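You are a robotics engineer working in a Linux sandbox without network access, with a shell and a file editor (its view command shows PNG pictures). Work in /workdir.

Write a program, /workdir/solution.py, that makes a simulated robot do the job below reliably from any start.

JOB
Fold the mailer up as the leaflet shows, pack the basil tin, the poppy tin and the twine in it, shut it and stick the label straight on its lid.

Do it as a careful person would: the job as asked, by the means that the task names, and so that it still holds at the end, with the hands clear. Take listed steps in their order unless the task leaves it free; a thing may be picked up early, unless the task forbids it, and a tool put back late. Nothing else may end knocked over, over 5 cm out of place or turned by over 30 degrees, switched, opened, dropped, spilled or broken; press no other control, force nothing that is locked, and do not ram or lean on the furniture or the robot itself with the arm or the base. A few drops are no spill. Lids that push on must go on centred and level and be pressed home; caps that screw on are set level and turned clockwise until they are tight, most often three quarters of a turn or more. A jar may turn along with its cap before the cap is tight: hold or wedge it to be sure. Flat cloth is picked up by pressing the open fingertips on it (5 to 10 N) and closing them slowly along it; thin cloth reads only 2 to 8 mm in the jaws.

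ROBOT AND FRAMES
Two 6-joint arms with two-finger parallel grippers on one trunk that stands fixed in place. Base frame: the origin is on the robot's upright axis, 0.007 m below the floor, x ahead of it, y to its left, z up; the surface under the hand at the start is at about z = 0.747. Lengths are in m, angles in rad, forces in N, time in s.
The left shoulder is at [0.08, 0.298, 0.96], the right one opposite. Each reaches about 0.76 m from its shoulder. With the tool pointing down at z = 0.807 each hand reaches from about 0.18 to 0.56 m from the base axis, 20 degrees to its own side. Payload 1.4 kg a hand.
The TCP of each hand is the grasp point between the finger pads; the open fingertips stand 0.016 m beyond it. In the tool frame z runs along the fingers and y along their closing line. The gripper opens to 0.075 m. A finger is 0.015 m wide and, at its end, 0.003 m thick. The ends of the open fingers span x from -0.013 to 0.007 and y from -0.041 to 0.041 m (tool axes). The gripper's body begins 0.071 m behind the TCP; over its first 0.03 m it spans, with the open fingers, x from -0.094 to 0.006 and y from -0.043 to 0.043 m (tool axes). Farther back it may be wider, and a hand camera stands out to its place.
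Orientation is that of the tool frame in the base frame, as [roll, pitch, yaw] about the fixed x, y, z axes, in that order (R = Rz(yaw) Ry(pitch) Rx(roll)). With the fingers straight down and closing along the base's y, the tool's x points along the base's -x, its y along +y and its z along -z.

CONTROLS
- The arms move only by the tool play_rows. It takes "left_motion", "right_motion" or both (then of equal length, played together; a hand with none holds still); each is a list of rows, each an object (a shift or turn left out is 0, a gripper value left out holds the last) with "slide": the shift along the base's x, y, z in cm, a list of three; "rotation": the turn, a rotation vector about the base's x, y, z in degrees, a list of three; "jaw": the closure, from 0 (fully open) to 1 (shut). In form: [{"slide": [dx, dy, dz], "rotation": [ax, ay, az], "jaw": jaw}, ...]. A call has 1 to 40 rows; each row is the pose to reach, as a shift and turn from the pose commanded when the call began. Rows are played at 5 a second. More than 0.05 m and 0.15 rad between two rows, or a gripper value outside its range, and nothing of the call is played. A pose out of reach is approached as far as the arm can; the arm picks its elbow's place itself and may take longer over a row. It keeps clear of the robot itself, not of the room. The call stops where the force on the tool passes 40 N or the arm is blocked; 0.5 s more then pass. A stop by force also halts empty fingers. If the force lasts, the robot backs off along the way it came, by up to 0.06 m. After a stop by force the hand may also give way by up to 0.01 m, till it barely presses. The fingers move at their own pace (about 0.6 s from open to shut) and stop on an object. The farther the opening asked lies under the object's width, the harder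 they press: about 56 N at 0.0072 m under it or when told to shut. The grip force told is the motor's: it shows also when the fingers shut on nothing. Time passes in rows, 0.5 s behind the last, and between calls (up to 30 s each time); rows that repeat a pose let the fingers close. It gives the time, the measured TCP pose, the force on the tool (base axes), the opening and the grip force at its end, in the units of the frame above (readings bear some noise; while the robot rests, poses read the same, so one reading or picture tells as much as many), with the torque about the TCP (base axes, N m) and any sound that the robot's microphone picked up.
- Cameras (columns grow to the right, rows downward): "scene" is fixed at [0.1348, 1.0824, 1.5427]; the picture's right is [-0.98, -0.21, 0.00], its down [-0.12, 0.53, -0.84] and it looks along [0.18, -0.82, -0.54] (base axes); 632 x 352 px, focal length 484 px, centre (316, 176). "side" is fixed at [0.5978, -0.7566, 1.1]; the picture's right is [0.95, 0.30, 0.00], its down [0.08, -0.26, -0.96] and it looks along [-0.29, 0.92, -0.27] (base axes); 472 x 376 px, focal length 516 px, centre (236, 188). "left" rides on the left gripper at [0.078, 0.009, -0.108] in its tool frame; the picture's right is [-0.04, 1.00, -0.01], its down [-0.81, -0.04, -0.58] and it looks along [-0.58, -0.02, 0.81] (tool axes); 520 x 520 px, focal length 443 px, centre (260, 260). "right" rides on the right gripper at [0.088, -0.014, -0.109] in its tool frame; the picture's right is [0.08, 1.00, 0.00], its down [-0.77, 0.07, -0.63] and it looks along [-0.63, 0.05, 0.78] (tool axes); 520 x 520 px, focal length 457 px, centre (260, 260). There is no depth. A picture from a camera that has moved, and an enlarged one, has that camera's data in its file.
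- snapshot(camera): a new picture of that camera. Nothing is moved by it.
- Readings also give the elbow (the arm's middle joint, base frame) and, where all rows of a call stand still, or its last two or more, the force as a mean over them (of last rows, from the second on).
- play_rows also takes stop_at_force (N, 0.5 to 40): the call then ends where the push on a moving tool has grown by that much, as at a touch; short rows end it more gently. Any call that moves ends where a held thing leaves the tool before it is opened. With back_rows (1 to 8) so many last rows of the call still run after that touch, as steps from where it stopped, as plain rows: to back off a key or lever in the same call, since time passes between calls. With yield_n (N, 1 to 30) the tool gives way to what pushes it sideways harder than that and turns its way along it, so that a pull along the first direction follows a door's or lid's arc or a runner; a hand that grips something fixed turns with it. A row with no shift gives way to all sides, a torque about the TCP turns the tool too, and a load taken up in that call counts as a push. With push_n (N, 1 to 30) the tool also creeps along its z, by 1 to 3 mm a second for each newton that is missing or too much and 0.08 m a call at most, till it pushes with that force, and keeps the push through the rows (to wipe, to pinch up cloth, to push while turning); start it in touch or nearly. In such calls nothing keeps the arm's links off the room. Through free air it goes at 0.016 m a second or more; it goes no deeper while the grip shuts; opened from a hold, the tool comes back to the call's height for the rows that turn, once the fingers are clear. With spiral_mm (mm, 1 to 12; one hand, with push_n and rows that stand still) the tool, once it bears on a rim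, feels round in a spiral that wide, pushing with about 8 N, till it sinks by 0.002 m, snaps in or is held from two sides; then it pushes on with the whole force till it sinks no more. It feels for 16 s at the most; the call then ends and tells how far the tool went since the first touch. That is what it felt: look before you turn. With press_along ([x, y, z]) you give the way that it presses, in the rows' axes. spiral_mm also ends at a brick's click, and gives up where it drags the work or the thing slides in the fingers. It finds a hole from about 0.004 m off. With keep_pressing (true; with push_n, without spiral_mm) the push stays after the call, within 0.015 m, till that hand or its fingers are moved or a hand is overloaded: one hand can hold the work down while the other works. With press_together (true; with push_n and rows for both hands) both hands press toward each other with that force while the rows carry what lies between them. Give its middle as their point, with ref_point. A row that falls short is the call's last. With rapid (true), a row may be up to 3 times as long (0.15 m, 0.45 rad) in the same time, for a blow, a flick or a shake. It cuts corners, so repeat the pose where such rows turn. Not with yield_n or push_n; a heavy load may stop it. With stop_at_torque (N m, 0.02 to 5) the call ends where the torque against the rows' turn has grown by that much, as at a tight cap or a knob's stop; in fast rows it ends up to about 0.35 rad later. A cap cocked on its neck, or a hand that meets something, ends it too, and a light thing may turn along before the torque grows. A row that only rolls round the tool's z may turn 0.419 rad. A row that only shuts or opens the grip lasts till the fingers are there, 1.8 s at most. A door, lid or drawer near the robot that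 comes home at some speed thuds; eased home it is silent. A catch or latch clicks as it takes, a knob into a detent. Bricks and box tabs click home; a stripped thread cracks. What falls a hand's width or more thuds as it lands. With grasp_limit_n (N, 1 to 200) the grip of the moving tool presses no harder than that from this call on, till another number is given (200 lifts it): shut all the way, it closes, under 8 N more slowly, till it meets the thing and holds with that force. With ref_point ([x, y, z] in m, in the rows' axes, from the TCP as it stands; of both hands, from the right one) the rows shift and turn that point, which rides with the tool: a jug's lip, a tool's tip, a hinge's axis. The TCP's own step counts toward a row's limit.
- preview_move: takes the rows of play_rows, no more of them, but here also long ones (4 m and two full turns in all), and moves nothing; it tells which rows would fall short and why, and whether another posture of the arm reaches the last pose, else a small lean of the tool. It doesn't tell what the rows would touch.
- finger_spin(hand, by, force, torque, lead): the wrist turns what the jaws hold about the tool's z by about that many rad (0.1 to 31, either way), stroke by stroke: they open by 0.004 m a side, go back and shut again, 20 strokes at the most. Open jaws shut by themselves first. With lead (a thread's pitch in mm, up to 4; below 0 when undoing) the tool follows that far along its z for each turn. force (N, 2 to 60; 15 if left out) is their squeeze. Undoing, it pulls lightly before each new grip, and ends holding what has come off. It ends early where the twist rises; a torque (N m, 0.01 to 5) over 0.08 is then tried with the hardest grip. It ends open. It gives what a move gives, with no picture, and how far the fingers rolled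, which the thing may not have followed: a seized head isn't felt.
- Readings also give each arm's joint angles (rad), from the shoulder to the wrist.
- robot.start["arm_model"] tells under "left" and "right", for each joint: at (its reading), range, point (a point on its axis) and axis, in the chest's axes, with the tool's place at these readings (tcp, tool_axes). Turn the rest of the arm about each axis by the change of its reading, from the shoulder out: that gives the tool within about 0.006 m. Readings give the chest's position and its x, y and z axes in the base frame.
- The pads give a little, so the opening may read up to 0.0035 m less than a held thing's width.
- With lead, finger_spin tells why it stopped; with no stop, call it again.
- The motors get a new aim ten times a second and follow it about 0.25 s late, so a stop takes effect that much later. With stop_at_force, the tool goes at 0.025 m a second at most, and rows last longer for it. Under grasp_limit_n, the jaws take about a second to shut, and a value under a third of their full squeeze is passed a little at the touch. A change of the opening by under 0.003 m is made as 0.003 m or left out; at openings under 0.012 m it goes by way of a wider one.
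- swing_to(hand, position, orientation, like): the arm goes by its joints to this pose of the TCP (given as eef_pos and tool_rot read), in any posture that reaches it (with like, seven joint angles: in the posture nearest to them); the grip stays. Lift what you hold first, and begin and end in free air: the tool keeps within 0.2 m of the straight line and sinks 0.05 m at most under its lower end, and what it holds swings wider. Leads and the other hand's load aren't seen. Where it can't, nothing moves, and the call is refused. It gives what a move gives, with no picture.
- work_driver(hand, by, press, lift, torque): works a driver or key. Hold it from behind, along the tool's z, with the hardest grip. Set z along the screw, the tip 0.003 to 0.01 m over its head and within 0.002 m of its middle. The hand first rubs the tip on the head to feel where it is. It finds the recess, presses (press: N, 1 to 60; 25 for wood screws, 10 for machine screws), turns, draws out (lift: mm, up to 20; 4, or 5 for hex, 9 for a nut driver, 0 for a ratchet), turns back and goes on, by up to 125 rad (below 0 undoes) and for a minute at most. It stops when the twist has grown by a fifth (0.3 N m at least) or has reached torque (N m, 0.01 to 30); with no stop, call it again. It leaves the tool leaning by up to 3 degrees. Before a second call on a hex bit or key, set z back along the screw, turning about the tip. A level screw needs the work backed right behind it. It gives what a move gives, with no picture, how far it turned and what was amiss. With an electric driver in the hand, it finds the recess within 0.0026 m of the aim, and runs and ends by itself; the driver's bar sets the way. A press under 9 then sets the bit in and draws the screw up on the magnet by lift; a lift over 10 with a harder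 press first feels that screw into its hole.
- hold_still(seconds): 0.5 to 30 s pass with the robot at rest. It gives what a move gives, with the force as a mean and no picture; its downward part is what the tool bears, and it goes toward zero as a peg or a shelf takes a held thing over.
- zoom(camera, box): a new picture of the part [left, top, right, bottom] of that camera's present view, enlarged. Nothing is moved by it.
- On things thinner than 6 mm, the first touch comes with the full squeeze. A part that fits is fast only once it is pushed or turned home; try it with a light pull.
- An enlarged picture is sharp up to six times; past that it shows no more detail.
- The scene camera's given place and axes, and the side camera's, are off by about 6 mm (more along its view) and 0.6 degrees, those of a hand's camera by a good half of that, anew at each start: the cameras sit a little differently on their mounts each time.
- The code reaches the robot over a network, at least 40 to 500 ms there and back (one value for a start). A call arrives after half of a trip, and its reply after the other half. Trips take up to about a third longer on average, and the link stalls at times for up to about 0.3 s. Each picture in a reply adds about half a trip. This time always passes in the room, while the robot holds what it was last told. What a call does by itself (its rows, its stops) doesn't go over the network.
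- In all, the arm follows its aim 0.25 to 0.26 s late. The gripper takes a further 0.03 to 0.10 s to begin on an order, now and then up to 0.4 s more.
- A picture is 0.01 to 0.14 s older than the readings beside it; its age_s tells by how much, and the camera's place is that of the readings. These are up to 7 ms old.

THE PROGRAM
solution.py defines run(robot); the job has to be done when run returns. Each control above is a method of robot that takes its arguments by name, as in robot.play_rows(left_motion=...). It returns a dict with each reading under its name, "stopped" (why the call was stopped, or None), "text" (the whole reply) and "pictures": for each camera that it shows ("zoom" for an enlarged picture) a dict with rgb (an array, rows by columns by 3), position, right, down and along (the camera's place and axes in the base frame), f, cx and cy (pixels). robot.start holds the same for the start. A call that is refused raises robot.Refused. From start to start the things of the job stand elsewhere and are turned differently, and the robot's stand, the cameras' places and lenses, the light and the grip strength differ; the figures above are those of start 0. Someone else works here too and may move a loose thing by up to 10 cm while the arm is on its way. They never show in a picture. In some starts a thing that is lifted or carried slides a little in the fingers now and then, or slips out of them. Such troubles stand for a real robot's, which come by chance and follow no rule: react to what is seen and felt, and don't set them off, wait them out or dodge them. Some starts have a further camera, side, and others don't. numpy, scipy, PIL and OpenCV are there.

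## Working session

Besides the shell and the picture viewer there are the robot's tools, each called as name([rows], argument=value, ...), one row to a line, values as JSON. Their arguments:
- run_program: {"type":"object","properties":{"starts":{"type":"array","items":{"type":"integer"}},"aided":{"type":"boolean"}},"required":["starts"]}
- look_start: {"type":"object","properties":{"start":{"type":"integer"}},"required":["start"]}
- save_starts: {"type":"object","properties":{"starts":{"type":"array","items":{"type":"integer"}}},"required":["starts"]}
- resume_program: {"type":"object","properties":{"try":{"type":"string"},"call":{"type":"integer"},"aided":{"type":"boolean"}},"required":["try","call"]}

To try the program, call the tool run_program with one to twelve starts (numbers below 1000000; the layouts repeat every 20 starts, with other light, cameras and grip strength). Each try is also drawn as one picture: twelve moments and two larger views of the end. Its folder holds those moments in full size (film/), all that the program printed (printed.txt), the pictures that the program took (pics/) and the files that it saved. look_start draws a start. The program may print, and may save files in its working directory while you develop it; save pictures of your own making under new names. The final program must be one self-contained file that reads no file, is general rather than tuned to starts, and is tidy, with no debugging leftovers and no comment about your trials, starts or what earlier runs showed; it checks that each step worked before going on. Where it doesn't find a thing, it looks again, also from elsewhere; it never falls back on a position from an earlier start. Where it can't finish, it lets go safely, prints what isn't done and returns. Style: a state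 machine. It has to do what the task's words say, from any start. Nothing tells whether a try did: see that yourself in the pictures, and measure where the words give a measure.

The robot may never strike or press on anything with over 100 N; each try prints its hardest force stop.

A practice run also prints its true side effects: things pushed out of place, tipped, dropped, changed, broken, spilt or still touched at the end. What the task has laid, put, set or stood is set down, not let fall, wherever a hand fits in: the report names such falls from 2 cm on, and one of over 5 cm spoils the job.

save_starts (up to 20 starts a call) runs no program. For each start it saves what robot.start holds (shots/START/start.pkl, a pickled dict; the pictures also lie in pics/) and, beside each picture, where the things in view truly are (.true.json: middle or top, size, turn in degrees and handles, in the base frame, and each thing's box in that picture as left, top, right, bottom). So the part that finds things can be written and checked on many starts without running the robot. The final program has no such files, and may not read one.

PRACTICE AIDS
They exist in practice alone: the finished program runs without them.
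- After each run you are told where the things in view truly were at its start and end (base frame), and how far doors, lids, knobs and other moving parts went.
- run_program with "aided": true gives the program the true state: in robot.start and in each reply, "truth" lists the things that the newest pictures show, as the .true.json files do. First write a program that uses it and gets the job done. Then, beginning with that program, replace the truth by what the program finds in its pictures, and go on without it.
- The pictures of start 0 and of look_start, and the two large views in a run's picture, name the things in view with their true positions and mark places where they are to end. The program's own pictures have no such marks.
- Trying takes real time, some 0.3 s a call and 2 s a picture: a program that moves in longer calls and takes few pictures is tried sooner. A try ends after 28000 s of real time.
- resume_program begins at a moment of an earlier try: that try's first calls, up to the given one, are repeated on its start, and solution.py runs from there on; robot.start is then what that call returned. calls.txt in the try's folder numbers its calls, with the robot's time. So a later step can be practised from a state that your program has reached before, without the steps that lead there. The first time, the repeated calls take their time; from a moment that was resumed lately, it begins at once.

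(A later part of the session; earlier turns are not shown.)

run_program(starts=[214,223,224,225,226,227,228,229,230,231,232,233], aided=true)

```text
start 214: the program ran to its end; ended at 1913 s after 855 calls; force stops 0; side effects: none; picture: runs/098_start214/film.png
truly, at the start (base frame, m): mailer middle [0.384, 0.048, 0.733], turned -81.0 degrees; basil tin middle [0.427, 0.345, 0.74], turned -116.0 degrees; mailer inside top [0.388, 0.049, 0.734], turned -81.0 degrees; poppy tin middle [0.471, 0.236, 0.74], turned 139.0 degrees; twine middle [0.628, 0.292, 0.741], turned 84.0 degrees; label middle [0.534, -0.232, 0.806], turned -71.0 degrees; mailer left inner wall middle [0.354, 0.238, 0.733], turned to 0.0 degrees (shut 90.0, open 0.0); mailer left wall top middle [0.358, 0.208, 0.733], turned to 0.0 degrees (shut 90.0, open 0.0); mailer left outer wall middle [0.363, 0.177, 0.733], turned to -0.0 degrees (shut 90.0, open 0.0); mailer left front ear middle [0.285, 0.158, 0.733], turned to -0.0 degrees (shut 90.0, open 0.0); mailer left back ear middle [0.444, 0.183, 0.733], turned to 0.0 degrees (shut 90.0, open 0.0); mailer front wall middle [0.303, 0.035, 0.733], turned to 0.0 degrees (shut 90.0, open 0.0); mailer left lid wing middle [0.526, 0.184, 0.733], turned to 0.0 degrees (shut 90.0, open 0.0); mailer back wall middle [0.464, 0.061, 0.733], turned to -0.0 degrees (shut 90.0, open 0.0); mailer lid middle [0.543, 0.073, 0.733], turned to -0.0 degrees (shut 90.0, open 0.0); label feeder middle [0.572, -0.219, 0.769], turned -71.0 degrees
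truly, at the end (base frame, m): mailer middle [0.355, 0.009, 0.733], turned -91.0 degrees; basil tin middle [0.51, 0.368, 0.74], turned -116.0 degrees; mailer inside top [0.359, 0.009, 0.734], turned -91.0 degrees; poppy tin middle [0.405, 0.396, 0.74], turned 63.0 degrees; twine middle [0.628, 0.292, 0.741], turned 84.0 degrees; label middle [0.534, -0.232, 0.806], turned -71.0 degrees; mailer left inner wall middle [0.358, 0.13, 0.8], turned to 69.5 degrees (shut 90.0, open 0.0); mailer left lid wing middle [0.435, 0.119, 0.837], turned to 15.8 degrees (shut 90.0, open 0.0); mailer left wall top middle [0.358, 0.149, 0.779], turned to 16.3 degrees (shut 90.0, open 0.0); mailer right lid wing middle [0.436, -0.105, 0.836], turned to 0.0 degrees (shut 90.0, open 0.0); mailer right front ear middle [0.318, -0.097, 0.762], turned to 74.4 degrees (shut 90.0, open 0.0); mailer left front ear middle [0.323, 0.114, 0.762], turned to 80.0 degrees (shut 90.0, open 0.0); mailer left outer wall middle [0.358, 0.13, 0.754], turned to 50.6 degrees (shut 90.0, open 0.0); mailer right inner wall middle [0.352, -0.181, 0.75], turned to 1.0 degrees (shut 90.0, open 0.0); mailer right wall top middle [0.352, -0.152, 0.744], turned to 0.9 degrees (shut 90.0, open 0.0); mailer right back ear middle [0.397, -0.094, 0.766], turned to 83.7 degrees (shut 90.0, open 0.0)
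truly, parts that move: mailer left inner wall turns from 90 (shut) to 0 (open) degrees: 0 at the start, 0 to 116.9 on the way, 69.5 at the end; mailer left wall top turns from 90 (shut) to 0 (open) degrees: 0 at the start, -8.4 to 87.5 on the way, 16.3 at the end; mailer left outer wall turns from 90 (shut) to 0 (open) degrees: -0 at the start, -0.1 to 92.5 on the way, 50.6 at the end; mailer left front ear turns from 90 (shut) to 0 (open) degrees: -0 at the start, -74.9 to 145.8 on the way, 80 at the end; mailer left back ear turns from 90 (shut) to 0 (open) degrees: 0 at the start, -2.6 to 155.4 on the way, 82.9 at the end; mailer front wall turns from 90 (shut) to 0 (open) degrees: 0 at the start, 0 to 160.1 on the way, 82.1 at the end; mailer left lid wing turns from 90 (shut) to 0 (open) degrees: 0 at the start, 0 to 43.2 on the way, 15.8 at the end; mailer back wall turns from 90 (shut) to 0 (open) degrees: -0 at the start, -0 to 85.7 on the way, 70.5 at the end
Trouble in closing the left side: the mailer can't be made out
Trouble in closing the left side: the mailer can't be made out
FIND CLEAR2 SQUARE LIFT3 FRONT BACK RIGHT_EARS LEFT_EARS LEFT_SIDE10

start 223: the program ran to its end; ended at 1740 s after 883 calls; force stops 4, the hardest at 48 N; side effects: none; picture: runs/098_start223/film.png
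truly, at the start (base frame, m): mailer middle [0.465, -0.16, 0.736], turned -87.0 degrees; basil tin middle [0.578, 0.253, 0.744], turned -86.0 degrees; mailer inside top [0.469, -0.16, 0.737], turned -87.0 degrees; poppy tin middle [0.679, 0.151, 0.744], turned 71.0 degrees; twine middle [0.607, 0.117, 0.745], turned -59.0 degrees; label middle [0.678, -0.401, 0.809], turned -87.0 degrees; mailer right front ear middle [0.393, -0.288, 0.736], turned to -0.0 degrees (shut 90.0, open 0.0); mailer right inner wall middle [0.477, -0.352, 0.736], turned to 0.0 degrees (shut 90.0, open 0.0); mailer right wall top middle [0.475, -0.322, 0.736], turned to 0.0 degrees (shut 90.0, open 0.0); mailer right outer wall middle [0.473, -0.291, 0.736], turned to -0.0 degrees (shut 90.0, open 0.0); mailer front wall middle [0.384, -0.165, 0.736], turned to -0.0 degrees (shut 90.0, open 0.0); mailer right back ear middle [0.553, -0.279, 0.736], turned to 0.0 degrees (shut 90.0, open 0.0)
truly, at the end (base frame, m): mailer middle [0.385, -0.033, 0.736], turned -89.0 degrees; basil tin middle [0.392, -0.079, 0.747], turned -70.0 degrees; mailer inside top [0.389, -0.033, 0.737], turned -89.0 degrees; poppy tin middle [0.393, 0.018, 0.747], turned 72.0 degrees; twine middle [0.367, -0.031, 0.748], turned -59.0 degrees; label middle [0.385, -0.054, 0.79], turned -89.0 degrees; mailer left wall top middle [0.383, 0.067, 0.791], turned to 85.4 degrees (shut 90.0, open 0.0); mailer left front ear middle [0.353, 0.066, 0.762], turned to 89.5 degrees (shut 90.0, open 0.0); mailer left outer wall middle [0.383, 0.07, 0.764], turned to 89.5 degrees (shut 90.0, open 0.0); mailer left inner wall middle [0.383, 0.063, 0.764], turned to 93.8 degrees (shut 90.0, open 0.0)
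truly, parts that move: mailer right front ear turns from 90 (shut) to 0 (open) degrees: -0 at the start, -78.4 to 142.6 on the way, 89.5 at the end; mailer right inner wall turns from 90 (shut) to 0 (open) degrees: 0 at the start, 0 to 110.2 on the way, 85.8 at the end; mailer right wall top turns from 90 (shut) to 0 (open) degrees: 0 at the start, -0.3 to 99.5 on the way, 93.4 at the end; mailer right outer wall turns from 90 (shut) to 0 (open) degrees: -0 at the start, -0 to 90.5 on the way, 89.5 at the end; mailer front wall turns from 90 (shut) to 0 (open) degrees: -0 at the start, -0 to 161.1 on the way, 89.4 at the end; mailer right back ear turns from 90 (shut) to 0 (open) degrees: 0 at the start, -3 to 155.3 on the way, 89.5 at the end; mailer back wall turns from 90 (shut) to 0 (open) degrees: -0 at the start, -0 to 91.4 on the way, 91 at the end; mailer right lid wing turns from 90 (shut) to 0 (open) degrees: 0 at the start, 0 to 172 on the way, 95 at the end
Trouble in packing the poppy tin: a move was stopped: stopped in row 2 (left hand): the force on the tool passed its limit at 40 N (the readings are from after the stop); the commanded pose is now the measured one
Trouble in packing the poppy tin: a move was stopped: stopped in row 2 (left hand): the force on the tool passed its limit at 48 N (the readings are from after the stop); the commanded pose is now the measured one
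Trouble in packing the poppy tin: a move was stopped: stopped in row 2 (left hand): the force on the tool passed its limit at 46 N (the readings are from after the stop); the commanded pose is now the measured one
Trouble in packing the poppy tin: a move was stopped: stopped in row 2 (left hand): the force on the tool passed its limit at 44 N (the readings are from after the stop); the commanded pose is now the measured one
The label lies 3 mm and 0 degrees from its place.
label at [ -0.5 -20.7  54.2] -0.1
FIND CLEAR3 SQUARE LIFT2 FRONT BACK RIGHT_EARS LEFT_EARS LEFT_SIDE RIGHT_SIDE BASIL POPPY5 TWINE WING FLAP SHUT HOME LABEL RUB

start 224: the program ran to its end; ended at 1750 s after 740 calls; force stops 0; side effects: none; picture: runs/098_start224/film.png
truly, at the start (base frame, m): mailer middle [0.316, 0.078, 0.742], turned -110.0 degrees; basil tin middle [0.489, 0.293, 0.75], turned -170.0 degrees; mailer inside top [0.32, 0.076, 0.743], turned -110.0 degrees; poppy tin middle [0.461, 0.413, 0.75], turned -127.0 degrees; twine middle [0.321, 0.371, 0.75], turned -172.0 degrees; label middle [0.593, -0.247, 0.815], turned -115.0 degrees; mailer right outer wall middle [0.271, -0.045, 0.742], turned to -0.0 degrees (shut 90.0, open 0.0); mailer right front ear middle [0.198, -0.011, 0.742], turned to -0.0 degrees (shut 90.0, open 0.0); mailer right wall top middle [0.26, -0.074, 0.742], turned to 0.0 degrees (shut 90.0, open 0.0); mailer front wall middle [0.24, 0.106, 0.742], turned to -0.0 degrees (shut 90.0, open 0.0); mailer right back ear middle [0.349, -0.066, 0.742], turned to 0.0 degrees (shut 90.0, open 0.0); mailer right inner wall middle [0.25, -0.103, 0.742], turned to 0.0 degrees (shut 90.0, open 0.0); mailer back wall middle [0.393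, 0.049, 0.742], turned to -0.0 degrees (shut 90.0, open 0.0); mailer right lid wing middle [0.43, -0.084, 0.742], turned to 0.0 degrees (shut 90.0, open 0.0); mailer lid middle [0.468, 0.022, 0.742], turned to -0.0 degrees (shut 90.0, open 0.0); mailer left front ear middle [0.283, 0.221, 0.742], turned to -0.0 degrees (shut 90.0, open 0.0)
truly, at the end (base frame, m): mailer middle [0.372, -0.016, 0.742], turned -88.0 degrees; basil tin middle [0.383, -0.064, 0.753], turned -143.0 degrees; mailer inside top [0.376, -0.016, 0.743], turned -88.0 degrees; poppy tin middle [0.382, 0.033, 0.753], turned -154.0 degrees; twine middle [0.358, -0.016, 0.753], turned -123.0 degrees; label middle [0.374, -0.036, 0.796], turned -89.0 degrees; mailer left wall top middle [0.37, 0.084, 0.797], turned to 80.6 degrees (shut 90.0, open 0.0); mailer left front ear middle [0.339, 0.083, 0.768], turned to 89.5 degrees (shut 90.0, open 0.0); mailer left outer wall middle [0.369, 0.088, 0.769], turned to 89.6 degrees (shut 90.0, open 0.0); mailer left inner wall middle [0.37, 0.08, 0.771], turned to 98.6 degrees (shut 90.0, open 0.0); mailer left lid wing middle [0.371, 0.071, 0.775], turned to 103.3 degrees (shut 90.0, open 0.0); mailer left back ear middle [0.399, 0.085, 0.767], turned to 89.5 degrees (shut 90.0, open 0.0)
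truly, parts that move: mailer right outer wall turns from 90 (shut) to 0 (open) degrees: -0 at the start, -0 to 90.5 on the way, 89.6 at the end; mailer right front ear turns from 90 (shut) to 0 (open) degrees: -0 at the start, -77.5 to 140.9 on the way, 89.5 at the end; mailer right wall top turns from 90 (shut) to 0 (open) degrees: 0 at the start, -0.3 to 99.1 on the way, 81 at the end; mailer front wall turns from 90 (shut) to 0 (open) degrees: -0 at the start, -0 to 160.8 on the way, 89.4 at the end; mailer right back ear turns from 90 (shut) to 0 (open) degrees: 0 at the start, -3 to 152.5 on the way, 89.5 at the end; mailer right inner wall turns from 90 (shut) to 0 (open) degrees: 0 at the start, 0 to 111 on the way, 98.1 at the end; mailer back wall turns from 90 (shut) to 0 (open) degrees: -0 at the start, -0 to 91.4 on the way, 91 at the end; mailer right lid wing turns from 90 (shut) to 0 (open) degrees: 0 at the start, 0 to 172 on the way, 97.5 at the end
Trouble in making room beside the blank: the basil tin has moved
Trouble in packing the poppy tin: a move was stopped: stopped in row 8 (left hand): the held thing left the tool; the commanded pose is now the measured one
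The label lies 1 mm and 0 degrees from its place.
label at [  1.3 -20.   54.4] -0.5
FIND CLEAR2 SQUARE LIFT2 FRONT BACK RIGHT_EARS LEFT_EARS LEFT_SIDE RIGHT_SIDE BASIL POPPY2 TWINE WING FLAP SHUT HOME LABEL RUB

start 225: the program ran to its end; ended at 1514 s after 769 calls; force stops 0; side effects: none; picture: runs/098_start225/film.png
truly, at the start (base frame, m): mailer middle [0.347, -0.016, 0.74], turned -98.0 degrees; basil tin middle [0.513, 0.257, 0.747], turned -92.0 degrees; mailer inside top [0.351, -0.017, 0.741], turned -98.0 degrees; poppy tin middle [0.556, 0.124, 0.747], turned -176.0 degrees; twine middle [0.555, 0.344, 0.748], turned -14.0 degrees; label middle [0.518, -0.299, 0.813], turned -118.0 degrees; mailer right outer wall middle [0.329, -0.146, 0.74], turned to -0.0 degrees (shut 90.0, open 0.0); mailer right front ear middle [0.251, -0.128, 0.74], turned to -0.0 degrees (shut 90.0, open 0.0); mailer right wall top middle [0.325, -0.177, 0.74], turned to 0.0 degrees (shut 90.0, open 0.0); mailer front wall middle [0.267, -0.005, 0.74], turned to -0.0 degrees (shut 90.0, open 0.0); mailer right back ear middle [0.409, -0.15, 0.74], turned to 0.0 degrees (shut 90.0, open 0.0); mailer right inner wall middle [0.32, -0.207, 0.74], turned to 0.0 degrees (shut 90.0, open 0.0); mailer back wall middle [0.428, -0.028, 0.74], turned to -0.0 degrees (shut 90.0, open 0.0); mailer right lid wing middle [0.492, -0.15, 0.74], turned to 0.0 degrees (shut 90.0, open 0.0); mailer lid middle [0.507, -0.039, 0.74], turned to -0.0 degrees (shut 90.0, open 0.0); mailer left outer wall middle [0.365, 0.113, 0.74], turned to -0.0 degrees (shut 90.0, open 0.0)
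truly, at the end (base frame, m): mailer middle [0.388, -0.025, 0.74], turned -88.0 degrees; basil tin middle [0.4, -0.072, 0.75], turned -63.0 degrees; mailer inside top [0.392, -0.025, 0.741], turned -88.0 degrees; poppy tin middle [0.4, 0.022, 0.75], turned -172.0 degrees; twine middle [0.375, -0.025, 0.751], turned -14.0 degrees; label middle [0.389, -0.044, 0.794], turned -88.0 degrees; mailer right wall top middle [0.391, -0.126, 0.795], turned to 80.7 degrees (shut 90.0, open 0.0); mailer right front ear middle [0.361, -0.127, 0.766], turned to 89.5 degrees (shut 90.0, open 0.0); label feeder middle [0.554, -0.318, 0.776], turned -118.0 degrees; mailer right outer wall middle [0.391, -0.129, 0.767], turned to 89.6 degrees (shut 90.0, open 0.0); mailer right inner wall middle [0.391, -0.122, 0.769], turned to 98.4 degrees (shut 90.0, open 0.0); mailer right lid wing middle [0.392, -0.116, 0.772], turned to 92.7 degrees (shut 90.0, open 0.0); mailer right back ear middle [0.421, -0.124, 0.765], turned to 89.5 degrees (shut 90.0, open 0.0)
truly, parts that move: mailer right outer wall turns from 90 (shut) to 0 (open) degrees: -0 at the start, -0.1 to 90.5 on the way, 89.6 at the end; mailer right front ear turns from 90 (shut) to 0 (open) degrees: -0 at the start, -75.9 to 142.8 on the way, 89.5 at the end; mailer right wall top turns from 90 (shut) to 0 (open) degrees: 0 at the start, -0.3 to 98.7 on the way, 80.7 at the end; mailer front wall turns from 90 (shut) to 0 (open) degrees: -0 at the start, -0 to 160.4 on the way, 89.4 at the end; mailer right back ear turns from 90 (shut) to 0 (open) degrees: 0 at the start, -2.9 to 153.6 on the way, 89.5 at the end; mailer right inner wall turns from 90 (shut) to 0 (open) degrees: 0 at the start, 0 to 103.3 on the way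, 98.4 at the end; mailer back wall turns from 90 (shut) to 0 (open) degrees: -0 at the start, -0 to 91.4 on the way, 91 at the end; mailer right lid wing turns from 90 (shut) to 0 (open) degrees: 0 at the start, 0 to 172 on the way, 92.7 at the end
The label lies 1 mm and 1 degrees from its place.
label at [  0.6 -18.6  54.4] 0.0
FIND CLEAR2 SQUARE LIFT2 FRONT BACK RIGHT_EARS LEFT_EARS LEFT_SIDE2 RIGHT_SIDE BASIL POPPY TWINE WING FLAP SHUT HOME LABEL RUB

start 226: the program ran to its end; ended at 1679 s after 847 calls; force stops 0; side effects: none; picture: runs/098_start226/film.png
truly, at the start (base frame, m): mailer middle [0.388, 0.162, 0.747], turned -86.0 degrees; basil tin middle [0.44, 0.577, 0.754], turned -178.0 degrees; mailer inside top [0.392, 0.162, 0.748], turned -86.0 degrees; poppy tin middle [0.52, 0.435, 0.754], turned 171.0 degrees; twine middle [0.451, 0.35, 0.755], turned -159.0 degrees; label middle [0.636, -0.093, 0.82], turned -84.0 degrees; mailer right front ear middle [0.316, 0.033, 0.747], turned to -0.0 degrees (shut 90.0, open 0.0); mailer front wall middle [0.307, 0.157, 0.747], turned to -0.0 degrees (shut 90.0, open 0.0); mailer right outer wall middle [0.397, 0.031, 0.747], turned to -0.0 degrees (shut 90.0, open 0.0); mailer right wall top middle [0.399, 0.0, 0.747], turned to 0.0 degrees (shut 90.0, open 0.0); mailer right inner wall middle [0.401, -0.03, 0.747], turned to 0.0 degrees (shut 90.0, open 0.0); mailer right back ear middle [0.476, 0.044, 0.747], turned to 0.0 degrees (shut 90.0, open 0.0); mailer back wall middle [0.47, 0.167, 0.747], turned to -0.0 degrees (shut 90.0, open 0.0); mailer left front ear middle [0.3, 0.28, 0.747], turned to -0.0 degrees (shut 90.0, open 0.0); mailer left outer wall middle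 [0.38, 0.293, 0.747], turned to -0.0 degrees (shut 90.0, open 0.0); mailer right lid wing middle [0.558, 0.061, 0.747], turned to 0.0 degrees (shut 90.0, open 0.0)
truly, at the end (base frame, m): mailer middle [0.382, 0.006, 0.747], turned -89.0 degrees; basil tin middle [0.399, -0.039, 0.757], turned -176.0 degrees; mailer inside top [0.386, 0.007, 0.748], turned -89.0 degrees; poppy tin middle [0.396, 0.056, 0.757], turned -156.0 degrees; twine middle [0.372, 0.007, 0.758], turned -132.0 degrees; label middle [0.383, -0.012, 0.801], turned -89.0 degrees; mailer right wall top middle [0.384, -0.094, 0.802], turned to 85.3 degrees (shut 90.0, open 0.0); mailer right front ear middle [0.353, -0.094, 0.773], turned to 89.5 degrees (shut 90.0, open 0.0); mailer right outer wall middle [0.384, -0.097, 0.774], turned to 89.5 degrees (shut 90.0, open 0.0); mailer right inner wall middle [0.384, -0.09, 0.775], turned to 94.0 degrees (shut 90.0, open 0.0); mailer right lid wing middle [0.384, -0.085, 0.779], turned to 92.5 degrees (shut 90.0, open 0.0); mailer right back ear middle [0.414, -0.093, 0.772], turned to 89.5 degrees (shut 90.0, open 0.0)
truly, parts that move: mailer right front ear turns from 90 (shut) to 0 (open) degrees: -0 at the start, -70.4 to 143.7 on the way, 89.5 at the end; mailer front wall turns from 90 (shut) to 0 (open) degrees: -0 at the start, -0 to 159.2 on the way, 89.4 at the end; mailer right outer wall turns from 90 (shut) to 0 (open) degrees: -0 at the start, -0.1 to 90.5 on the way, 89.5 at the end; mailer right wall top turns from 90 (shut) to 0 (open) degrees: 0 at the start, -0.3 to 99.5 on the way, 85.3 at the end; mailer right inner wall turns from 90 (shut) to 0 (open) degrees: 0 at the start, 0 to 106.8 on the way, 94 at the end; mailer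 right back ear turns from 90 (shut) to 0 (open) degrees: 0 at the start, -2.8 to 154.3 on the way, 89.5 at the end; mailer back wall turns from 90 (shut) to 0 (open) degrees: -0 at the start, -0 to 91.4 on the way, 91 at the end; mailer left front ear turns from 90 (shut) to 0 (open) degrees: -0 at the start, -70.4 to 148.7 on the way, 89.5 at the end
Trouble in packing the basil tin: the basil tin has moved
The label lies 2 mm and 0 degrees from its place.
label at [  0.6 -18.4  54.4] -0.1
FIND CLEAR SQUARE LIFT3 FRONT2 BACK RIGHT_EARS LEFT_EARS LEFT_SIDE2 RIGHT_SIDE BASIL2 POPPY TWINE WING FLAP SHUT HOME LABEL RUB

start 227: the program ran to its end; ended at 1557 s after 711 calls; force stops 0; side effects: none; picture: runs/098_start227/film.png
truly, at the start (base frame, m): mailer middle [0.33, -0.185, 0.741], turned -111.0 degrees; basil tin middle [0.343, 0.053, 0.749], turned 91.0 degrees; mailer inside top [0.334, -0.186, 0.743], turned -111.0 degrees; poppy tin middle [0.516, 0.036, 0.749], turned 156.0 degrees; twine middle [0.598, 0.068, 0.75], turned -89.0 degrees; label middle [0.463, -0.467, 0.815], turned -70.0 degrees; mailer right outer wall middle [0.284, -0.307, 0.741], turned to -0.0 degrees (shut 90.0, open 0.0); mailer back wall middle [0.407, -0.213, 0.741], turned to -0.0 degrees (shut 90.0, open 0.0); mailer front wall middle [0.254, -0.156, 0.741], turned to -0.0 degrees (shut 90.0, open 0.0); mailer right back ear middle [0.362, -0.329, 0.741], turned to 0.0 degrees (shut 90.0, open 0.0); mailer right wall top middle [0.274, -0.336, 0.741], turned to 0.0 degrees (shut 90.0, open 0.0); mailer right front ear middle [0.212, -0.272, 0.741], turned to -0.0 degrees (shut 90.0, open 0.0); mailer right inner wall middle [0.263, -0.365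, 0.741], turned to 0.0 degrees (shut 90.0, open 0.0); mailer lid middle [0.482, -0.241, 0.741], turned to -0.0 degrees (shut 90.0, open 0.0); mailer right lid wing middle [0.443, -0.347, 0.741], turned to 0.0 degrees (shut 90.0, open 0.0); mailer left outer wall middle [0.376, -0.062, 0.741], turned to -0.0 degrees (shut 90.0, open 0.0)
truly, at the end (base frame, m): mailer middle [0.386, -0.005, 0.741], turned -88.0 degrees; basil tin middle [0.395, -0.053, 0.752], turned 121.0 degrees; mailer inside top [0.39, -0.005, 0.743], turned -88.0 degrees; poppy tin middle [0.391, 0.041, 0.752], turned 159.0 degrees; twine middle [0.371, -0.007, 0.753], turned -89.0 degrees; label middle [0.385, -0.026, 0.796], turned -89.0 degrees; label feeder middle [0.501, -0.453, 0.777], turned -70.0 degrees; mailer right wall top middle [0.389, -0.105, 0.797], turned to 80.5 degrees (shut 90.0, open 0.0); mailer right outer wall middle [0.39, -0.108, 0.769], turned to 89.6 degrees (shut 90.0, open 0.0); mailer right inner wall middle [0.389, -0.101, 0.771], turned to 98.6 degrees (shut 90.0, open 0.0); mailer right lid wing middle [0.39, -0.095, 0.774], turned to 95.1 degrees (shut 90.0, open 0.0); mailer right back ear middle [0.419, -0.104, 0.767], turned to 89.5 degrees (shut 90.0, open 0.0)
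truly, parts that move: mailer right outer wall turns from 90 (shut) to 0 (open) degrees: -0 at the start, -0 to 90.5 on the way, 89.6 at the end; mailer back wall turns from 90 (shut) to 0 (open) degrees: -0 at the start, -0 to 91.4 on the way, 91 at the end; mailer front wall turns from 90 (shut) to 0 (open) degrees: -0 at the start, -0 to 160.9 on the way, 89.4 at the end; mailer right back ear turns from 90 (shut) to 0 (open) degrees: 0 at the start, -2.8 to 153 on the way, 89.5 at the end; mailer right wall top turns from 90 (shut) to 0 (open) degrees: 0 at the start, -0.3 to 99.5 on the way, 80.5 at the end; mailer right front ear turns from 90 (shut) to 0 (open) degrees: -0 at the start, -77.7 to 144.5 on the way, 89.5 at the end; mailer right inner wall turns from 90 (shut) to 0 (open) degrees: 0 at the start, 0 to 106.3 on the way, 98.6 at the end; mailer lid turns from 90 (shut) to 0 (open) degrees: -0 at the start, -3.2 to 91.5 on the way, 91.5 at the end
The label lies 4 mm and 0 degrees from its place.
label at [ -1.7 -21.2  54.6] -0.9
FIND CLEAR3 SQUARE LIFT2 FRONT BACK RIGHT_EARS LEFT_EARS LEFT_SIDE RIGHT_SIDE BASIL POPPY TWINE WING FLAP SHUT HOME LABEL RUB

start 228: the program ran to its end; ended at 1857 s after 780 calls; force stops 0; side effects: none; picture: runs/098_start228/film.png
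truly, at the start (base frame, m): mailer middle [0.33, 0.018, 0.738], turned -101.0 degrees; basil tin middle [0.263, 0.258, 0.745], turned 45.0 degrees; mailer inside top [0.334, 0.017, 0.74], turned -101.0 degrees; poppy tin middle [0.381, 0.295, 0.745], turned -13.0 degrees; twine middle [0.615, 0.238, 0.747], turned 51.0 degrees; label middle [0.423, -0.281, 0.812], turned -112.0 degrees; mailer right outer wall middle [0.305, -0.111, 0.738], turned to -0.0 degrees (shut 90.0, open 0.0); mailer right wall top middle [0.299, -0.141, 0.738], turned to 0.0 degrees (shut 90.0, open 0.0); mailer right back ear middle [0.385, -0.119, 0.738], turned to 0.0 degrees (shut 90.0, open 0.0); mailer right inner wall middle [0.293, -0.171, 0.738], turned to 0.0 degrees (shut 90.0, open 0.0); mailer right front ear middle [0.227, -0.088, 0.738], turned to -0.0 degrees (shut 90.0, open 0.0); mailer back wall middle [0.41, 0.002, 0.738], turned to -0.0 degrees (shut 90.0, open 0.0); mailer front wall middle [0.25, 0.033, 0.738], turned to -0.0 degrees (shut 90.0, open 0.0); mailer right lid wing middle [0.468, -0.123, 0.738], turned to 0.0 degrees (shut 90.0, open 0.0); mailer left front ear middle [0.274, 0.154, 0.738], turned to -0.0 degrees (shut 90.0, open 0.0); mailer lid middle [0.488, -0.013, 0.738], turned to -0.0 degrees (shut 90.0, open 0.0)
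truly, at the end (base frame, m): mailer middle [0.396, 0.003, 0.738], turned -87.0 degrees; basil tin middle [0.413, -0.048, 0.748], turned 173.0 degrees; mailer inside top [0.4, 0.003, 0.74], turned -87.0 degrees; poppy tin middle [0.41, 0.049, 0.748], turned 17.0 degrees; twine middle [0.379, 0.0, 0.75], turned 56.0 degrees; label middle [0.397, -0.018, 0.793], turned -87.0 degrees; label feeder middle [0.461, -0.296, 0.774], turned -112.0 degrees; mailer right wall top middle [0.401, -0.097, 0.793], turned to 92.6 degrees (shut 90.0, open 0.0); mailer right front ear middle [0.37, -0.098, 0.765], turned to 89.5 degrees (shut 90.0, open 0.0); mailer right outer wall middle [0.401, -0.1, 0.766], turned to 89.5 degrees (shut 90.0, open 0.0); mailer right inner wall middle [0.401, -0.093, 0.766], turned to 86.6 degrees (shut 90.0, open 0.0); mailer right lid wing middle [0.401, -0.087, 0.771], turned to 95.9 degrees (shut 90.0, open 0.0); mailer right back ear middle [0.431, -0.095, 0.764], turned to 89.5 degrees (shut 90.0, open 0.0)
truly, parts that move: mailer right outer wall turns from 90 (shut) to 0 (open) degrees: -0 at the start, -0 to 90.5 on the way, 89.5 at the end; mailer right wall top turns from 90 (shut) to 0 (open) degrees: 0 at the start, -0.3 to 98.9 on the way, 92.6 at the end; mailer right back ear turns from 90 (shut) to 0 (open) degrees: 0 at the start, -3.8 to 151.4 on the way, 89.5 at the end; mailer right inner wall turns from 90 (shut) to 0 (open) degrees: 0 at the start, 0 to 110.2 on the way, 86.6 at the end; mailer right front ear turns from 90 (shut) to 0 (open) degrees: -0 at the start, -75.6 to 145.9 on the way, 89.5 at the end; mailer back wall turns from 90 (shut) to 0 (open) degrees: -0 at the start, -0 to 91.4 on the way, 91 at the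 end; mailer front wall turns from 90 (shut) to 0 (open) degrees: -0 at the start, -0 to 160.2 on the way, 89.4 at the end; mailer right lid wing turns from 90 (shut) to 0 (open) degrees: 0 at the start, 0 to 172 on the way, 95.9 at the end
Trouble in making room beside the blank: the poppy tin has moved
The label lies 3 mm and 0 degrees from its place.
label at [ -0.1 -21.3  54.7] 0.2
FIND CLEAR4 SQUARE LIFT2 FRONT BACK RIGHT_EARS LEFT_EARS LEFT_SIDE RIGHT_SIDE BASIL POPPY TWINE WING FLAP SHUT HOME LABEL RUB

start 229: the program ran to its end; ended at 1536 s after 755 calls; force stops 0; side effects: none; picture: runs/098_start229/film.png
truly, at the start (base frame, m): mailer middle [0.257, 0.149, 0.744], turned -94.0 degrees; basil tin middle [0.422, 0.43, 0.751], turned -14.0 degrees; mailer inside top [0.261, 0.149, 0.745], turned -94.0 degrees; poppy tin middle [0.454, 0.338, 0.751], turned 88.0 degrees; twine middle [0.303, 0.493, 0.752], turned -102.0 degrees; label middle [0.492, -0.186, 0.817], turned -101.0 degrees; mailer right outer wall middle [0.247, 0.018, 0.744], turned to -0.0 degrees (shut 90.0, open 0.0); mailer right wall top middle [0.245, -0.013, 0.744], turned to 0.0 degrees (shut 90.0, open 0.0); mailer right back ear middle [0.328, 0.02, 0.744], turned to 0.0 degrees (shut 90.0, open 0.0); mailer right inner wall middle [0.243, -0.043, 0.744], turned to 0.0 degrees (shut 90.0, open 0.0); mailer right front ear middle [0.168, 0.031, 0.744], turned to -0.0 degrees (shut 90.0, open 0.0); mailer back wall middle [0.338, 0.143, 0.744], turned to -0.0 degrees (shut 90.0, open 0.0); mailer left inner wall middle [0.27, 0.341, 0.744], turned to 0.0 degrees (shut 90.0, open 0.0); mailer front wall middle [0.175, 0.154, 0.744], turned to -0.0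 degrees (shut 90.0, open 0.0); mailer right lid wing middle [0.411, 0.026, 0.744], turned to 0.0 degrees (shut 90.0, open 0.0); mailer left wall top middle [0.268, 0.31, 0.744], turned to 0.0 degrees (shut 90.0, open 0.0)
truly, at the end (base frame, m): mailer middle [0.392, 0.047, 0.744], turned -88.0 degrees; basil tin middle [0.401, 0.0, 0.754], turned -11.0 degrees; mailer inside top [0.396, 0.047, 0.745], turned -88.0 degrees; poppy tin middle [0.405, 0.096, 0.754], turned 61.0 degrees; twine middle [0.375, 0.048, 0.755], turned -102.0 degrees; label middle [0.392, 0.026, 0.798], turned -88.0 degrees; mailer left wall top middle [0.388, 0.147, 0.799], turned to 79.7 degrees (shut 90.0, open 0.0); mailer left front ear middle [0.358, 0.146, 0.77], turned to 89.5 degrees (shut 90.0, open 0.0); mailer left outer wall middle [0.388, 0.15, 0.771], turned to 89.6 degrees (shut 90.0, open 0.0); mailer left inner wall middle [0.388, 0.143, 0.773], turned to 99.4 degrees (shut 90.0, open 0.0); mailer left lid wing middle [0.389, 0.134, 0.777], turned to 103.2 degrees (shut 90.0, open 0.0); mailer left back ear middle [0.418, 0.148, 0.769], turned to 89.5 degrees (shut 90.0, open 0.0); label feeder middle [0.532, -0.194, 0.78], turned -101.0 degrees; mailer front wall middle [0.337, 0.045, 0.771], turned to 89.4 degrees (shut 90.0, open 0.0); mailer lid middle [0.392, 0.047, 0.796], turned to 91.5 degrees (shut 90.0, open 0.0); mailer tuck flap middle [0.341, 0.045, 0.77], turned to 88.0 degrees (shut 90.0, open 0.0)
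truly, parts that move: mailer right outer wall turns from 90 (shut) to 0 (open) degrees: -0 at the start, -0 to 90.4 on the way, 89.5 at the end; mailer right wall top turns from 90 (shut) to 0 (open) degrees: 0 at the start, -0.3 to 98.7 on the way, 84.9 at the end; mailer right back ear turns from 90 (shut) to 0 (open) degrees: 0 at the start, -4 to 155.1 on the way, 89.5 at the end; mailer right inner wall turns from 90 (shut) to 0 (open) degrees: 0 at the start, 0 to 104.8 on the way, 94.4 at the end; mailer right front ear turns from 90 (shut) to 0 (open) degrees: -0 at the start, -74.9 to 141.6 on the way, 89.5 at the end; mailer back wall turns from 90 (shut) to 0 (open) degrees: -0 at the start, -0 to 91.4 on the way, 91 at the end; mailer left inner wall turns from 90 (shut) to 0 (open) degrees: 0 at the start, 0 to 105.9 on the way, 99.4 at the end; mailer front wall turns from 90 (shut) to 0 (open) degrees: -0 at the start, -0 to 160.1 on the way, 89.4 at the end
The label lies 4 mm and 0 degrees from its place.
label at [ -0.4 -20.8  54.4] 0.0
FIND CLEAR2 SQUARE LIFT3 FRONT BACK RIGHT_EARS LEFT_EARS LEFT_SIDE RIGHT_SIDE BASIL POPPY TWINE WING FLAP SHUT HOME LABEL RUB

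start 230: the program ran to its end; ended at 2058 s after 893 calls; force stops 0; side effects: none; picture: runs/098_start230/film.png
truly, at the start (base frame, m): mailer middle [0.388, 0.016, 0.733], turned -75.0 degrees; basil tin middle [0.21, 0.276, 0.741], turned -141.0 degrees; mailer inside top [0.392, 0.017, 0.735], turned -75.0 degrees; poppy tin middle [0.58, 0.314, 0.741], turned -111.0 degrees; twine middle [0.401, 0.288, 0.742], turned 75.0 degrees; label middle [0.481, -0.292, 0.807], turned -66.0 degrees; mailer front wall middle [0.31, -0.006, 0.733], turned to -0.0 degrees (shut 90.0, open 0.0); mailer right front ear middle [0.343, -0.125, 0.733], turned to -0.0 degrees (shut 90.0, open 0.0); mailer right outer wall middle [0.423, -0.111, 0.733], turned to -0.0 degrees (shut 90.0, open 0.0); mailer right wall top middle [0.431, -0.141, 0.733], turned to 0.0 degrees (shut 90.0, open 0.0); mailer left front ear middle [0.278, 0.113, 0.733], turned to -0.0 degrees (shut 90.0, open 0.0); mailer right inner wall middle [0.439, -0.17, 0.733], turned to 0.0 degrees (shut 90.0, open 0.0); mailer back wall middle [0.467, 0.037, 0.733], turned to -0.0 degrees (shut 90.0, open 0.0); mailer left outer wall middle [0.353, 0.142, 0.733], turned to -0.0 degrees (shut 90.0, open 0.0); mailer right back ear middle [0.498, -0.082, 0.733], turned to 0.0 degrees (shut 90.0, open 0.0); mailer left wall top middle [0.345, 0.172, 0.733], turned to 0.0 degrees (shut 90.0, open 0.0)
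truly, at the end (base frame, m): mailer middle [0.36, 0.011, 0.733], turned -84.0 degrees; basil tin middle [0.394, -0.042, 0.744], turned 160.0 degrees; mailer inside top [0.364, 0.012, 0.735], turned -84.0 degrees; poppy tin middle [0.381, 0.061, 0.744], turned -103.0 degrees; twine middle [0.358, 0.01, 0.745], turned 80.0 degrees; label middle [0.481, -0.292, 0.807], turned -66.0 degrees; mailer left lid wing middle [0.378, 0.101, 0.839], turned to 103.3 degrees (shut 90.0, open 0.0); mailer left wall top middle [0.349, 0.111, 0.789], turned to 81.4 degrees (shut 90.0, open 0.0); mailer left outer wall middle [0.349, 0.114, 0.761], turned to 89.6 degrees (shut 90.0, open 0.0); mailer left front ear middle [0.319, 0.107, 0.76], turned to 89.5 degrees (shut 90.0, open 0.0); mailer left inner wall middle [0.35, 0.107, 0.762], turned to 97.8 degrees (shut 90.0, open 0.0); mailer left back ear middle [0.379, 0.114, 0.759], turned to 89.5 degrees (shut 90.0, open 0.0); mailer tuck flap middle [0.388, 0.014, 0.912], turned to 29.3 degrees (shut 90.0, open 0.0)
truly, parts that move: mailer front wall turns from 90 (shut) to 0 (open) degrees: -0 at the start, -0 to 160.5 on the way, 89.6 at the end; mailer right front ear turns from 90 (shut) to 0 (open) degrees: -0 at the start, -76.6 to 147.2 on the way, 89.5 at the end; mailer right outer wall turns from 90 (shut) to 0 (open) degrees: -0 at the start, -0 to 90.5 on the way, 89.5 at the end; mailer right wall top turns from 90 (shut) to 0 (open) degrees: 0 at the start, -0.3 to 98.5 on the way, 83 at the end; mailer left front ear turns from 90 (shut) to 0 (open) degrees: -0 at the start, -76.6 to 151.5 on the way, 89.5 at the end; mailer right inner wall turns from 90 (shut) to 0 (open) degrees: 0 at the start, 0 to 99.5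 on the way, 96.2 at the end; mailer back wall turns from 90 (shut) to 0 (open) degrees: -0 at the start, -0 to 91.4 on the way, 91.3 at the end; mailer left outer wall turns from 90 (shut) to 0 (open) degrees: -0 at the start, -0.1 to 90.6 on the way, 89.6 at the end
Trouble in shutting the lid: the fingers missed the flap
Trouble in shutting the lid: the fingers missed the flap
Trouble in shutting the lid: the fingers missed the flap
Trouble in shutting the lid: the fingers missed the flap
Trouble in shutting the lid: the fingers missed the flap
Trouble in shutting the lid: the fingers missed the flap
Not done: shutting the lid; pressing the lid home; sticking the label on; pressing the label down
label at [  87.4 -314.4   73.7] 17.8
FIND CLEAR3 SQUARE LIFT2 FRONT BACK RIGHT_EARS LEFT_EARS LEFT_SIDE2 RIGHT_SIDE BASIL POPPY TWINE WING FLAP SHUT6

start 231: the program ran to its end; ended at 1628 s after 755 calls; force stops 0; side effects: none; picture: runs/098_start231/film.png
truly, at the start (base frame, m): mailer middle [0.361, -0.058, 0.743], turned -74.0 degrees; basil tin middle [0.692, 0.145, 0.751], turned -6.0 degrees; mailer inside top [0.365, -0.057, 0.744], turned -74.0 degrees; poppy tin middle [0.63, 0.215, 0.751], turned 133.0 degrees; twine middle [0.678, 0.316, 0.751], turned 63.0 degrees; label middle [0.569, -0.436, 0.816], turned -69.0 degrees; mailer right inner wall middle [0.415, -0.243, 0.743], turned to 0.0 degrees (shut 90.0, open 0.0); mailer right front ear middle [0.319, -0.199, 0.743], turned to -0.0 degrees (shut 90.0, open 0.0); mailer right wall top middle [0.406, -0.214, 0.743], turned to 0.0 degrees (shut 90.0, open 0.0); mailer left inner wall middle [0.307, 0.126, 0.743], turned to 0.0 degrees (shut 90.0, open 0.0); mailer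 right outer wall middle [0.398, -0.184, 0.743], turned to -0.0 degrees (shut 90.0, open 0.0); label feeder middle [0.607, -0.422, 0.779], turned -69.0 degrees; mailer left wall top middle [0.315, 0.097, 0.743], turned to 0.0 degrees (shut 90.0, open 0.0)
truly, at the end (base frame, m): mailer middle [0.379, -0.017, 0.743], turned -88.0 degrees; basil tin middle [0.39, -0.062, 0.754], turned -7.0 degrees; mailer inside top [0.383, -0.017, 0.744], turned -88.0 degrees; poppy tin middle [0.39, 0.033, 0.754], turned 135.0 degrees; twine middle [0.367, -0.014, 0.754], turned 63.0 degrees; label middle [0.38, -0.036, 0.797], turned -88.0 degrees; mailer right wall top middle [0.383, -0.117, 0.798], turned to 93.5 degrees (shut 90.0, open 0.0); mailer right front ear middle [0.352, -0.118, 0.769], turned to 89.5 degrees (shut 90.0, open 0.0); mailer right outer wall middle [0.383, -0.12, 0.771], turned to 89.5 degrees (shut 90.0, open 0.0); mailer right inner wall middle [0.383, -0.113, 0.77], turned to 85.8 degrees (shut 90.0, open 0.0); mailer right lid wing middle [0.383, -0.107, 0.776], turned to 95.8 degrees (shut 90.0, open 0.0); mailer left wall top middle [0.376, 0.083, 0.798], turned to 93.4 degrees (shut 90.0, open 0.0); mailer right back ear middle [0.413, -0.116, 0.769], turned to 89.5 degrees (shut 90.0, open 0.0); mailer left front ear middle [0.345, 0.082, 0.769], turned to 89.5 degrees (shut 90.0, open 0.0); mailer left outer wall middle [0.376, 0.087, 0.771], turned to 89.5 degrees (shut 90.0, open 0.0); label feeder middle [0.607, -0.422, 0.779], turned -69.0 degrees
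truly, parts that move: mailer right inner wall turns from 90 (shut) to 0 (open) degrees: 0 at the start, 0 to 109.3 on the way, 85.8 at the end; mailer right front ear turns from 90 (shut) to 0 (open) degrees: -0 at the start, -78.1 to 145.6 on the way, 89.5 at the end; mailer right wall top turns from 90 (shut) to 0 (open) degrees: 0 at the start, -0.4 to 99.1 on the way, 93.5 at the end; mailer left inner wall turns from 90 (shut) to 0 (open) degrees: 0 at the start, 0 to 111.2 on the way, 85.8 at the end; mailer right outer wall turns from 90 (shut) to 0 (open) degrees: -0 at the start, -0 to 90.5 on the way, 89.5 at the end; mailer left wall top turns from 90 (shut) to 0 (open) degrees: 0 at the start, -0.1 to 98.4 on the way, 93.4 at the end; mailer front wall turns from 90 (shut) to 0 (open) degrees: -0 at the start, -0 to 161.1 on the way, 89.4 at the end; mailer right back ear turns from 90 (shut) to 0 (open) degrees: 0 at the start, -3.1 to 152.3 on the way, 89.5 at the end
The label lies 3 mm and 0 degrees from its place.
label at [ -0.1 -19.2  54. ] -0.0
FIND CLEAR SQUARE LIFT2 FRONT BACK RIGHT_EARS LEFT_EARS LEFT_SIDE RIGHT_SIDE BASIL POPPY TWINE WING FLAP SHUT HOME LABEL RUB

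start 232: the program ran to its end; ended at 2050 s after 943 calls; force stops 0; side effects: none; picture: runs/098_start232/film.png
truly, at the start (base frame, m): mailer middle [0.28, -0.038, 0.741], turned -94.0 degrees; basil tin middle [0.48, 0.194, 0.748], turned -18.0 degrees; mailer inside top [0.284, -0.038, 0.742], turned -94.0 degrees; poppy tin middle [0.599, 0.181, 0.748], turned -43.0 degrees; twine middle [0.672, 0.34, 0.749], turned -25.0 degrees; label middle [0.513, -0.249, 0.814], turned -114.0 degrees; mailer back wall middle [0.361, -0.044, 0.741], turned to -0.0 degrees (shut 90.0, open 0.0); mailer right back ear middle [0.351, -0.167, 0.741], turned to 0.0 degrees (shut 90.0, open 0.0); mailer right outer wall middle [0.27, -0.169, 0.741], turned to -0.0 degrees (shut 90.0, open 0.0); mailer right wall top middle [0.268, -0.199, 0.741], turned to 0.0 degrees (shut 90.0, open 0.0); mailer lid middle [0.441, -0.05, 0.741], turned to -0.0 degrees (shut 90.0, open 0.0); mailer front wall middle [0.199, -0.032, 0.741], turned to -0.0 degrees (shut 90.0, open 0.0); mailer right lid wing middle [0.434, -0.161, 0.741], turned to 0.0 degrees (shut 90.0, open 0.0); mailer right front ear middle [0.191, -0.155, 0.741], turned to -0.0 degrees (shut 90.0, open 0.0); mailer right inner wall middle [0.266, -0.23, 0.741], turned to 0.0 degrees (shut 90.0, open 0.0); mailer left back ear middle [0.368, 0.079, 0.741], turned to 0.0 degrees (shut 90.0, open 0.0)
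truly, at the end (base frame, m): mailer middle [0.444, -0.028, 0.741], turned -96.0 degrees; basil tin middle [0.531, 0.36, 0.748], turned -18.0 degrees; mailer inside top [0.448, -0.028, 0.742], turned -96.0 degrees; poppy tin middle [0.424, 0.391, 0.748], turned -43.0 degrees; twine middle [0.672, 0.34, 0.749], turned -25.0 degrees; label middle [0.513, -0.249, 0.814], turned -114.0 degrees; mailer right inner wall middle [0.432, -0.146, 0.807], turned to 71.0 degrees (shut 90.0, open 0.0); mailer right lid wing middle [0.488, -0.145, 0.849], turned to -1.1 degrees (shut 90.0, open 0.0); mailer left lid wing middle [0.504, 0.078, 0.849], turned to 17.6 degrees (shut 90.0, open 0.0); mailer right wall top middle [0.43, -0.166, 0.787], turned to 19.9 degrees (shut 90.0, open 0.0); mailer left wall top middle [0.454, 0.072, 0.796], turned to 82.1 degrees (shut 90.0, open 0.0); mailer right front ear middle [0.403, -0.126, 0.767], turned to 85.2 degrees (shut 90.0, open 0.0); mailer left front ear middle [0.423, 0.075, 0.767], turned to 89.5 degrees (shut 90.0, open 0.0); mailer right outer wall middle [0.432, -0.148, 0.762], turned to 51.2 degrees (shut 90.0, open 0.0); mailer left outer wall middle [0.454, 0.075, 0.768], turned to 89.5 degrees (shut 90.0, open 0.0); mailer left inner wall middle [0.453, 0.068, 0.77], turned to 97.1 degrees (shut 90.0, open 0.0)
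truly, parts that move: mailer back wall turns from 90 (shut) to 0 (open) degrees: -0 at the start, -0 to 90.5 on the way, 89.4 at the end; mailer right back ear turns from 90 (shut) to 0 (open) degrees: 0 at the start, -3 to 155.8 on the way, 86 at the end; mailer right outer wall turns from 90 (shut) to 0 (open) degrees: -0 at the start, -0 to 91 on the way, 51.2 at the end; mailer right wall top turns from 90 (shut) to 0 (open) degrees: 0 at the start, -9.9 to 101 on the way, 19.9 at the end; mailer lid turns from 90 (shut) to 0 (open) degrees: -0 at the start, -1.2 to 14.5 on the way, 0 at the end; mailer front wall turns from 90 (shut) to 0 (open) degrees: -0 at the start, -0 to 160.7 on the way, 88.4 at the end; mailer right lid wing turns from 90 (shut) to 0 (open) degrees: 0 at the start, -2.5 to 1.1 on the way, -1.1 at the end; mailer right front ear turns from 90 (shut) to 0 (open) degrees: -0 at the start, -77.1 to 144.3 on the way, 85.2 at the end
Trouble in closing the right side: the mailer can't be made out
Trouble in closing the right side: the mailer can't be made out
Trouble in closing the right side: the mailer can't be made out
FIND CLEAR2 SQUARE LIFT2 FRONT BACK RIGHT_EARS LEFT_EARS LEFT_SIDE RIGHT_SIDE10

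start 233: the program ran to its end; ended at 1732 s after 778 calls; force stops 0; side effects: none; picture: runs/098_start233/film.png
truly, at the start (base frame, m): mailer middle [0.29, -0.156, 0.741], turned -113.0 degrees; basil tin middle [0.364, 0.215, 0.748], turned 39.0 degrees; mailer inside top [0.293, -0.157, 0.742], turned -113.0 degrees; poppy tin middle [0.584, 0.275, 0.748], turned 104.0 degrees; twine middle [0.55, 0.153, 0.75], turned 116.0 degrees; label middle [0.545, -0.482, 0.814], turned -95.0 degrees; mailer left inner wall middle [0.366, 0.021, 0.741], turned to 0.0 degrees (shut 90.0, open 0.0); mailer left wall top middle [0.354, -0.007, 0.741], turned to 0.0 degrees (shut 90.0, open 0.0); mailer left front ear middle [0.265, -0.011, 0.741], turned to -0.0 degrees (shut 90.0, open 0.0); mailer left outer wall middle [0.342, -0.036, 0.741], turned to -0.0 degrees (shut 90.0, open 0.0); mailer back wall middle [0.365, -0.188, 0.741], turned to -0.0 degrees (shut 90.0, open 0.0); mailer front wall middle [0.215, -0.123, 0.741], turned to -0.0 degrees (shut 90.0, open 0.0); mailer left back ear middle [0.412, -0.074, 0.741], turned to 0.0 degrees (shut 90.0, open 0.0); mailer right outer wall middle [0.238, -0.276, 0.741], turned to -0.0 degrees (shut 90.0, open 0.0); mailer lid middle [0.438, -0.22, 0.741], turned to -0.0 degrees (shut 90.0, open 0.0); mailer right back ear middle [0.314, -0.301, 0.741], turned to 0.0 degrees (shut 90.0, open 0.0)
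truly, at the end (base frame, m): mailer middle [0.373, -0.026, 0.741], turned -89.0 degrees; basil tin middle [0.389, -0.077, 0.751], turned 23.0 degrees; mailer inside top [0.377, -0.026, 0.742], turned -89.0 degrees; poppy tin middle [0.386, 0.024, 0.751], turned 104.0 degrees; twine middle [0.36, -0.024, 0.753], turned 114.0 degrees; label middle [0.373, -0.046, 0.795], turned -89.0 degrees; mailer left wall top middle [0.372, 0.074, 0.795], turned to 93.4 degrees (shut 90.0, open 0.0); mailer left front ear middle [0.341, 0.073, 0.767], turned to 89.5 degrees (shut 90.0, open 0.0); mailer left outer wall middle [0.372, 0.077, 0.768], turned to 89.5 degrees (shut 90.0, open 0.0); mailer left inner wall middle [0.372, 0.07, 0.768], turned to 85.9 degrees (shut 90.0, open 0.0); mailer left lid wing middle [0.372, 0.061, 0.774], turned to 103.3 degrees (shut 90.0, open 0.0); mailer left back ear middle [0.401, 0.074, 0.766], turned to 89.5 degrees (shut 90.0, open 0.0)
truly, parts that move: mailer left inner wall turns from 90 (shut) to 0 (open) degrees: 0 at the start, 0 to 106.4 on the way, 85.9 at the end; mailer left wall top turns from 90 (shut) to 0 (open) degrees: 0 at the start, -0.1 to 97.8 on the way, 93.4 at the end; mailer left front ear turns from 90 (shut) to 0 (open) degrees: -0 at the start, -78.4 to 146.7 on the way, 89.5 at the end; mailer left outer wall turns from 90 (shut) to 0 (open) degrees: -0 at the start, -0.1 to 91.9 on the way, 89.5 at the end; mailer back wall turns from 90 (shut) to 0 (open) degrees: -0 at the start, -0 to 106.5 on the way, 91.1 at the end; mailer front wall turns from 90 (shut) to 0 (open) degrees: -0 at the start, -0 to 161.1 on the way, 89.4 at the end; mailer left back ear turns from 90 (shut) to 0 (open) degrees: 0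 at the start, -7.7 to 156.5 on the way, 89.5 at the end; mailer right outer wall turns from 90 (shut) to 0 (open) degrees: -0 at the start, -0 to 90.4 on the way, 89.5 at the end
Trouble in folding the lid's right wing in: the fingers missed the right wing
The label lies 2 mm and 0 degrees from its place.
label at [ -0.3 -19.6  54.5] 0.2
FIND CLEAR2 SQUARE LIFT2 FRONT BACK RIGHT_EARS LEFT_EARS LEFT_SIDE RIGHT_SIDE BASIL POPPY TWINE WING2 FLAP SHUT HOME LABEL RUB
```

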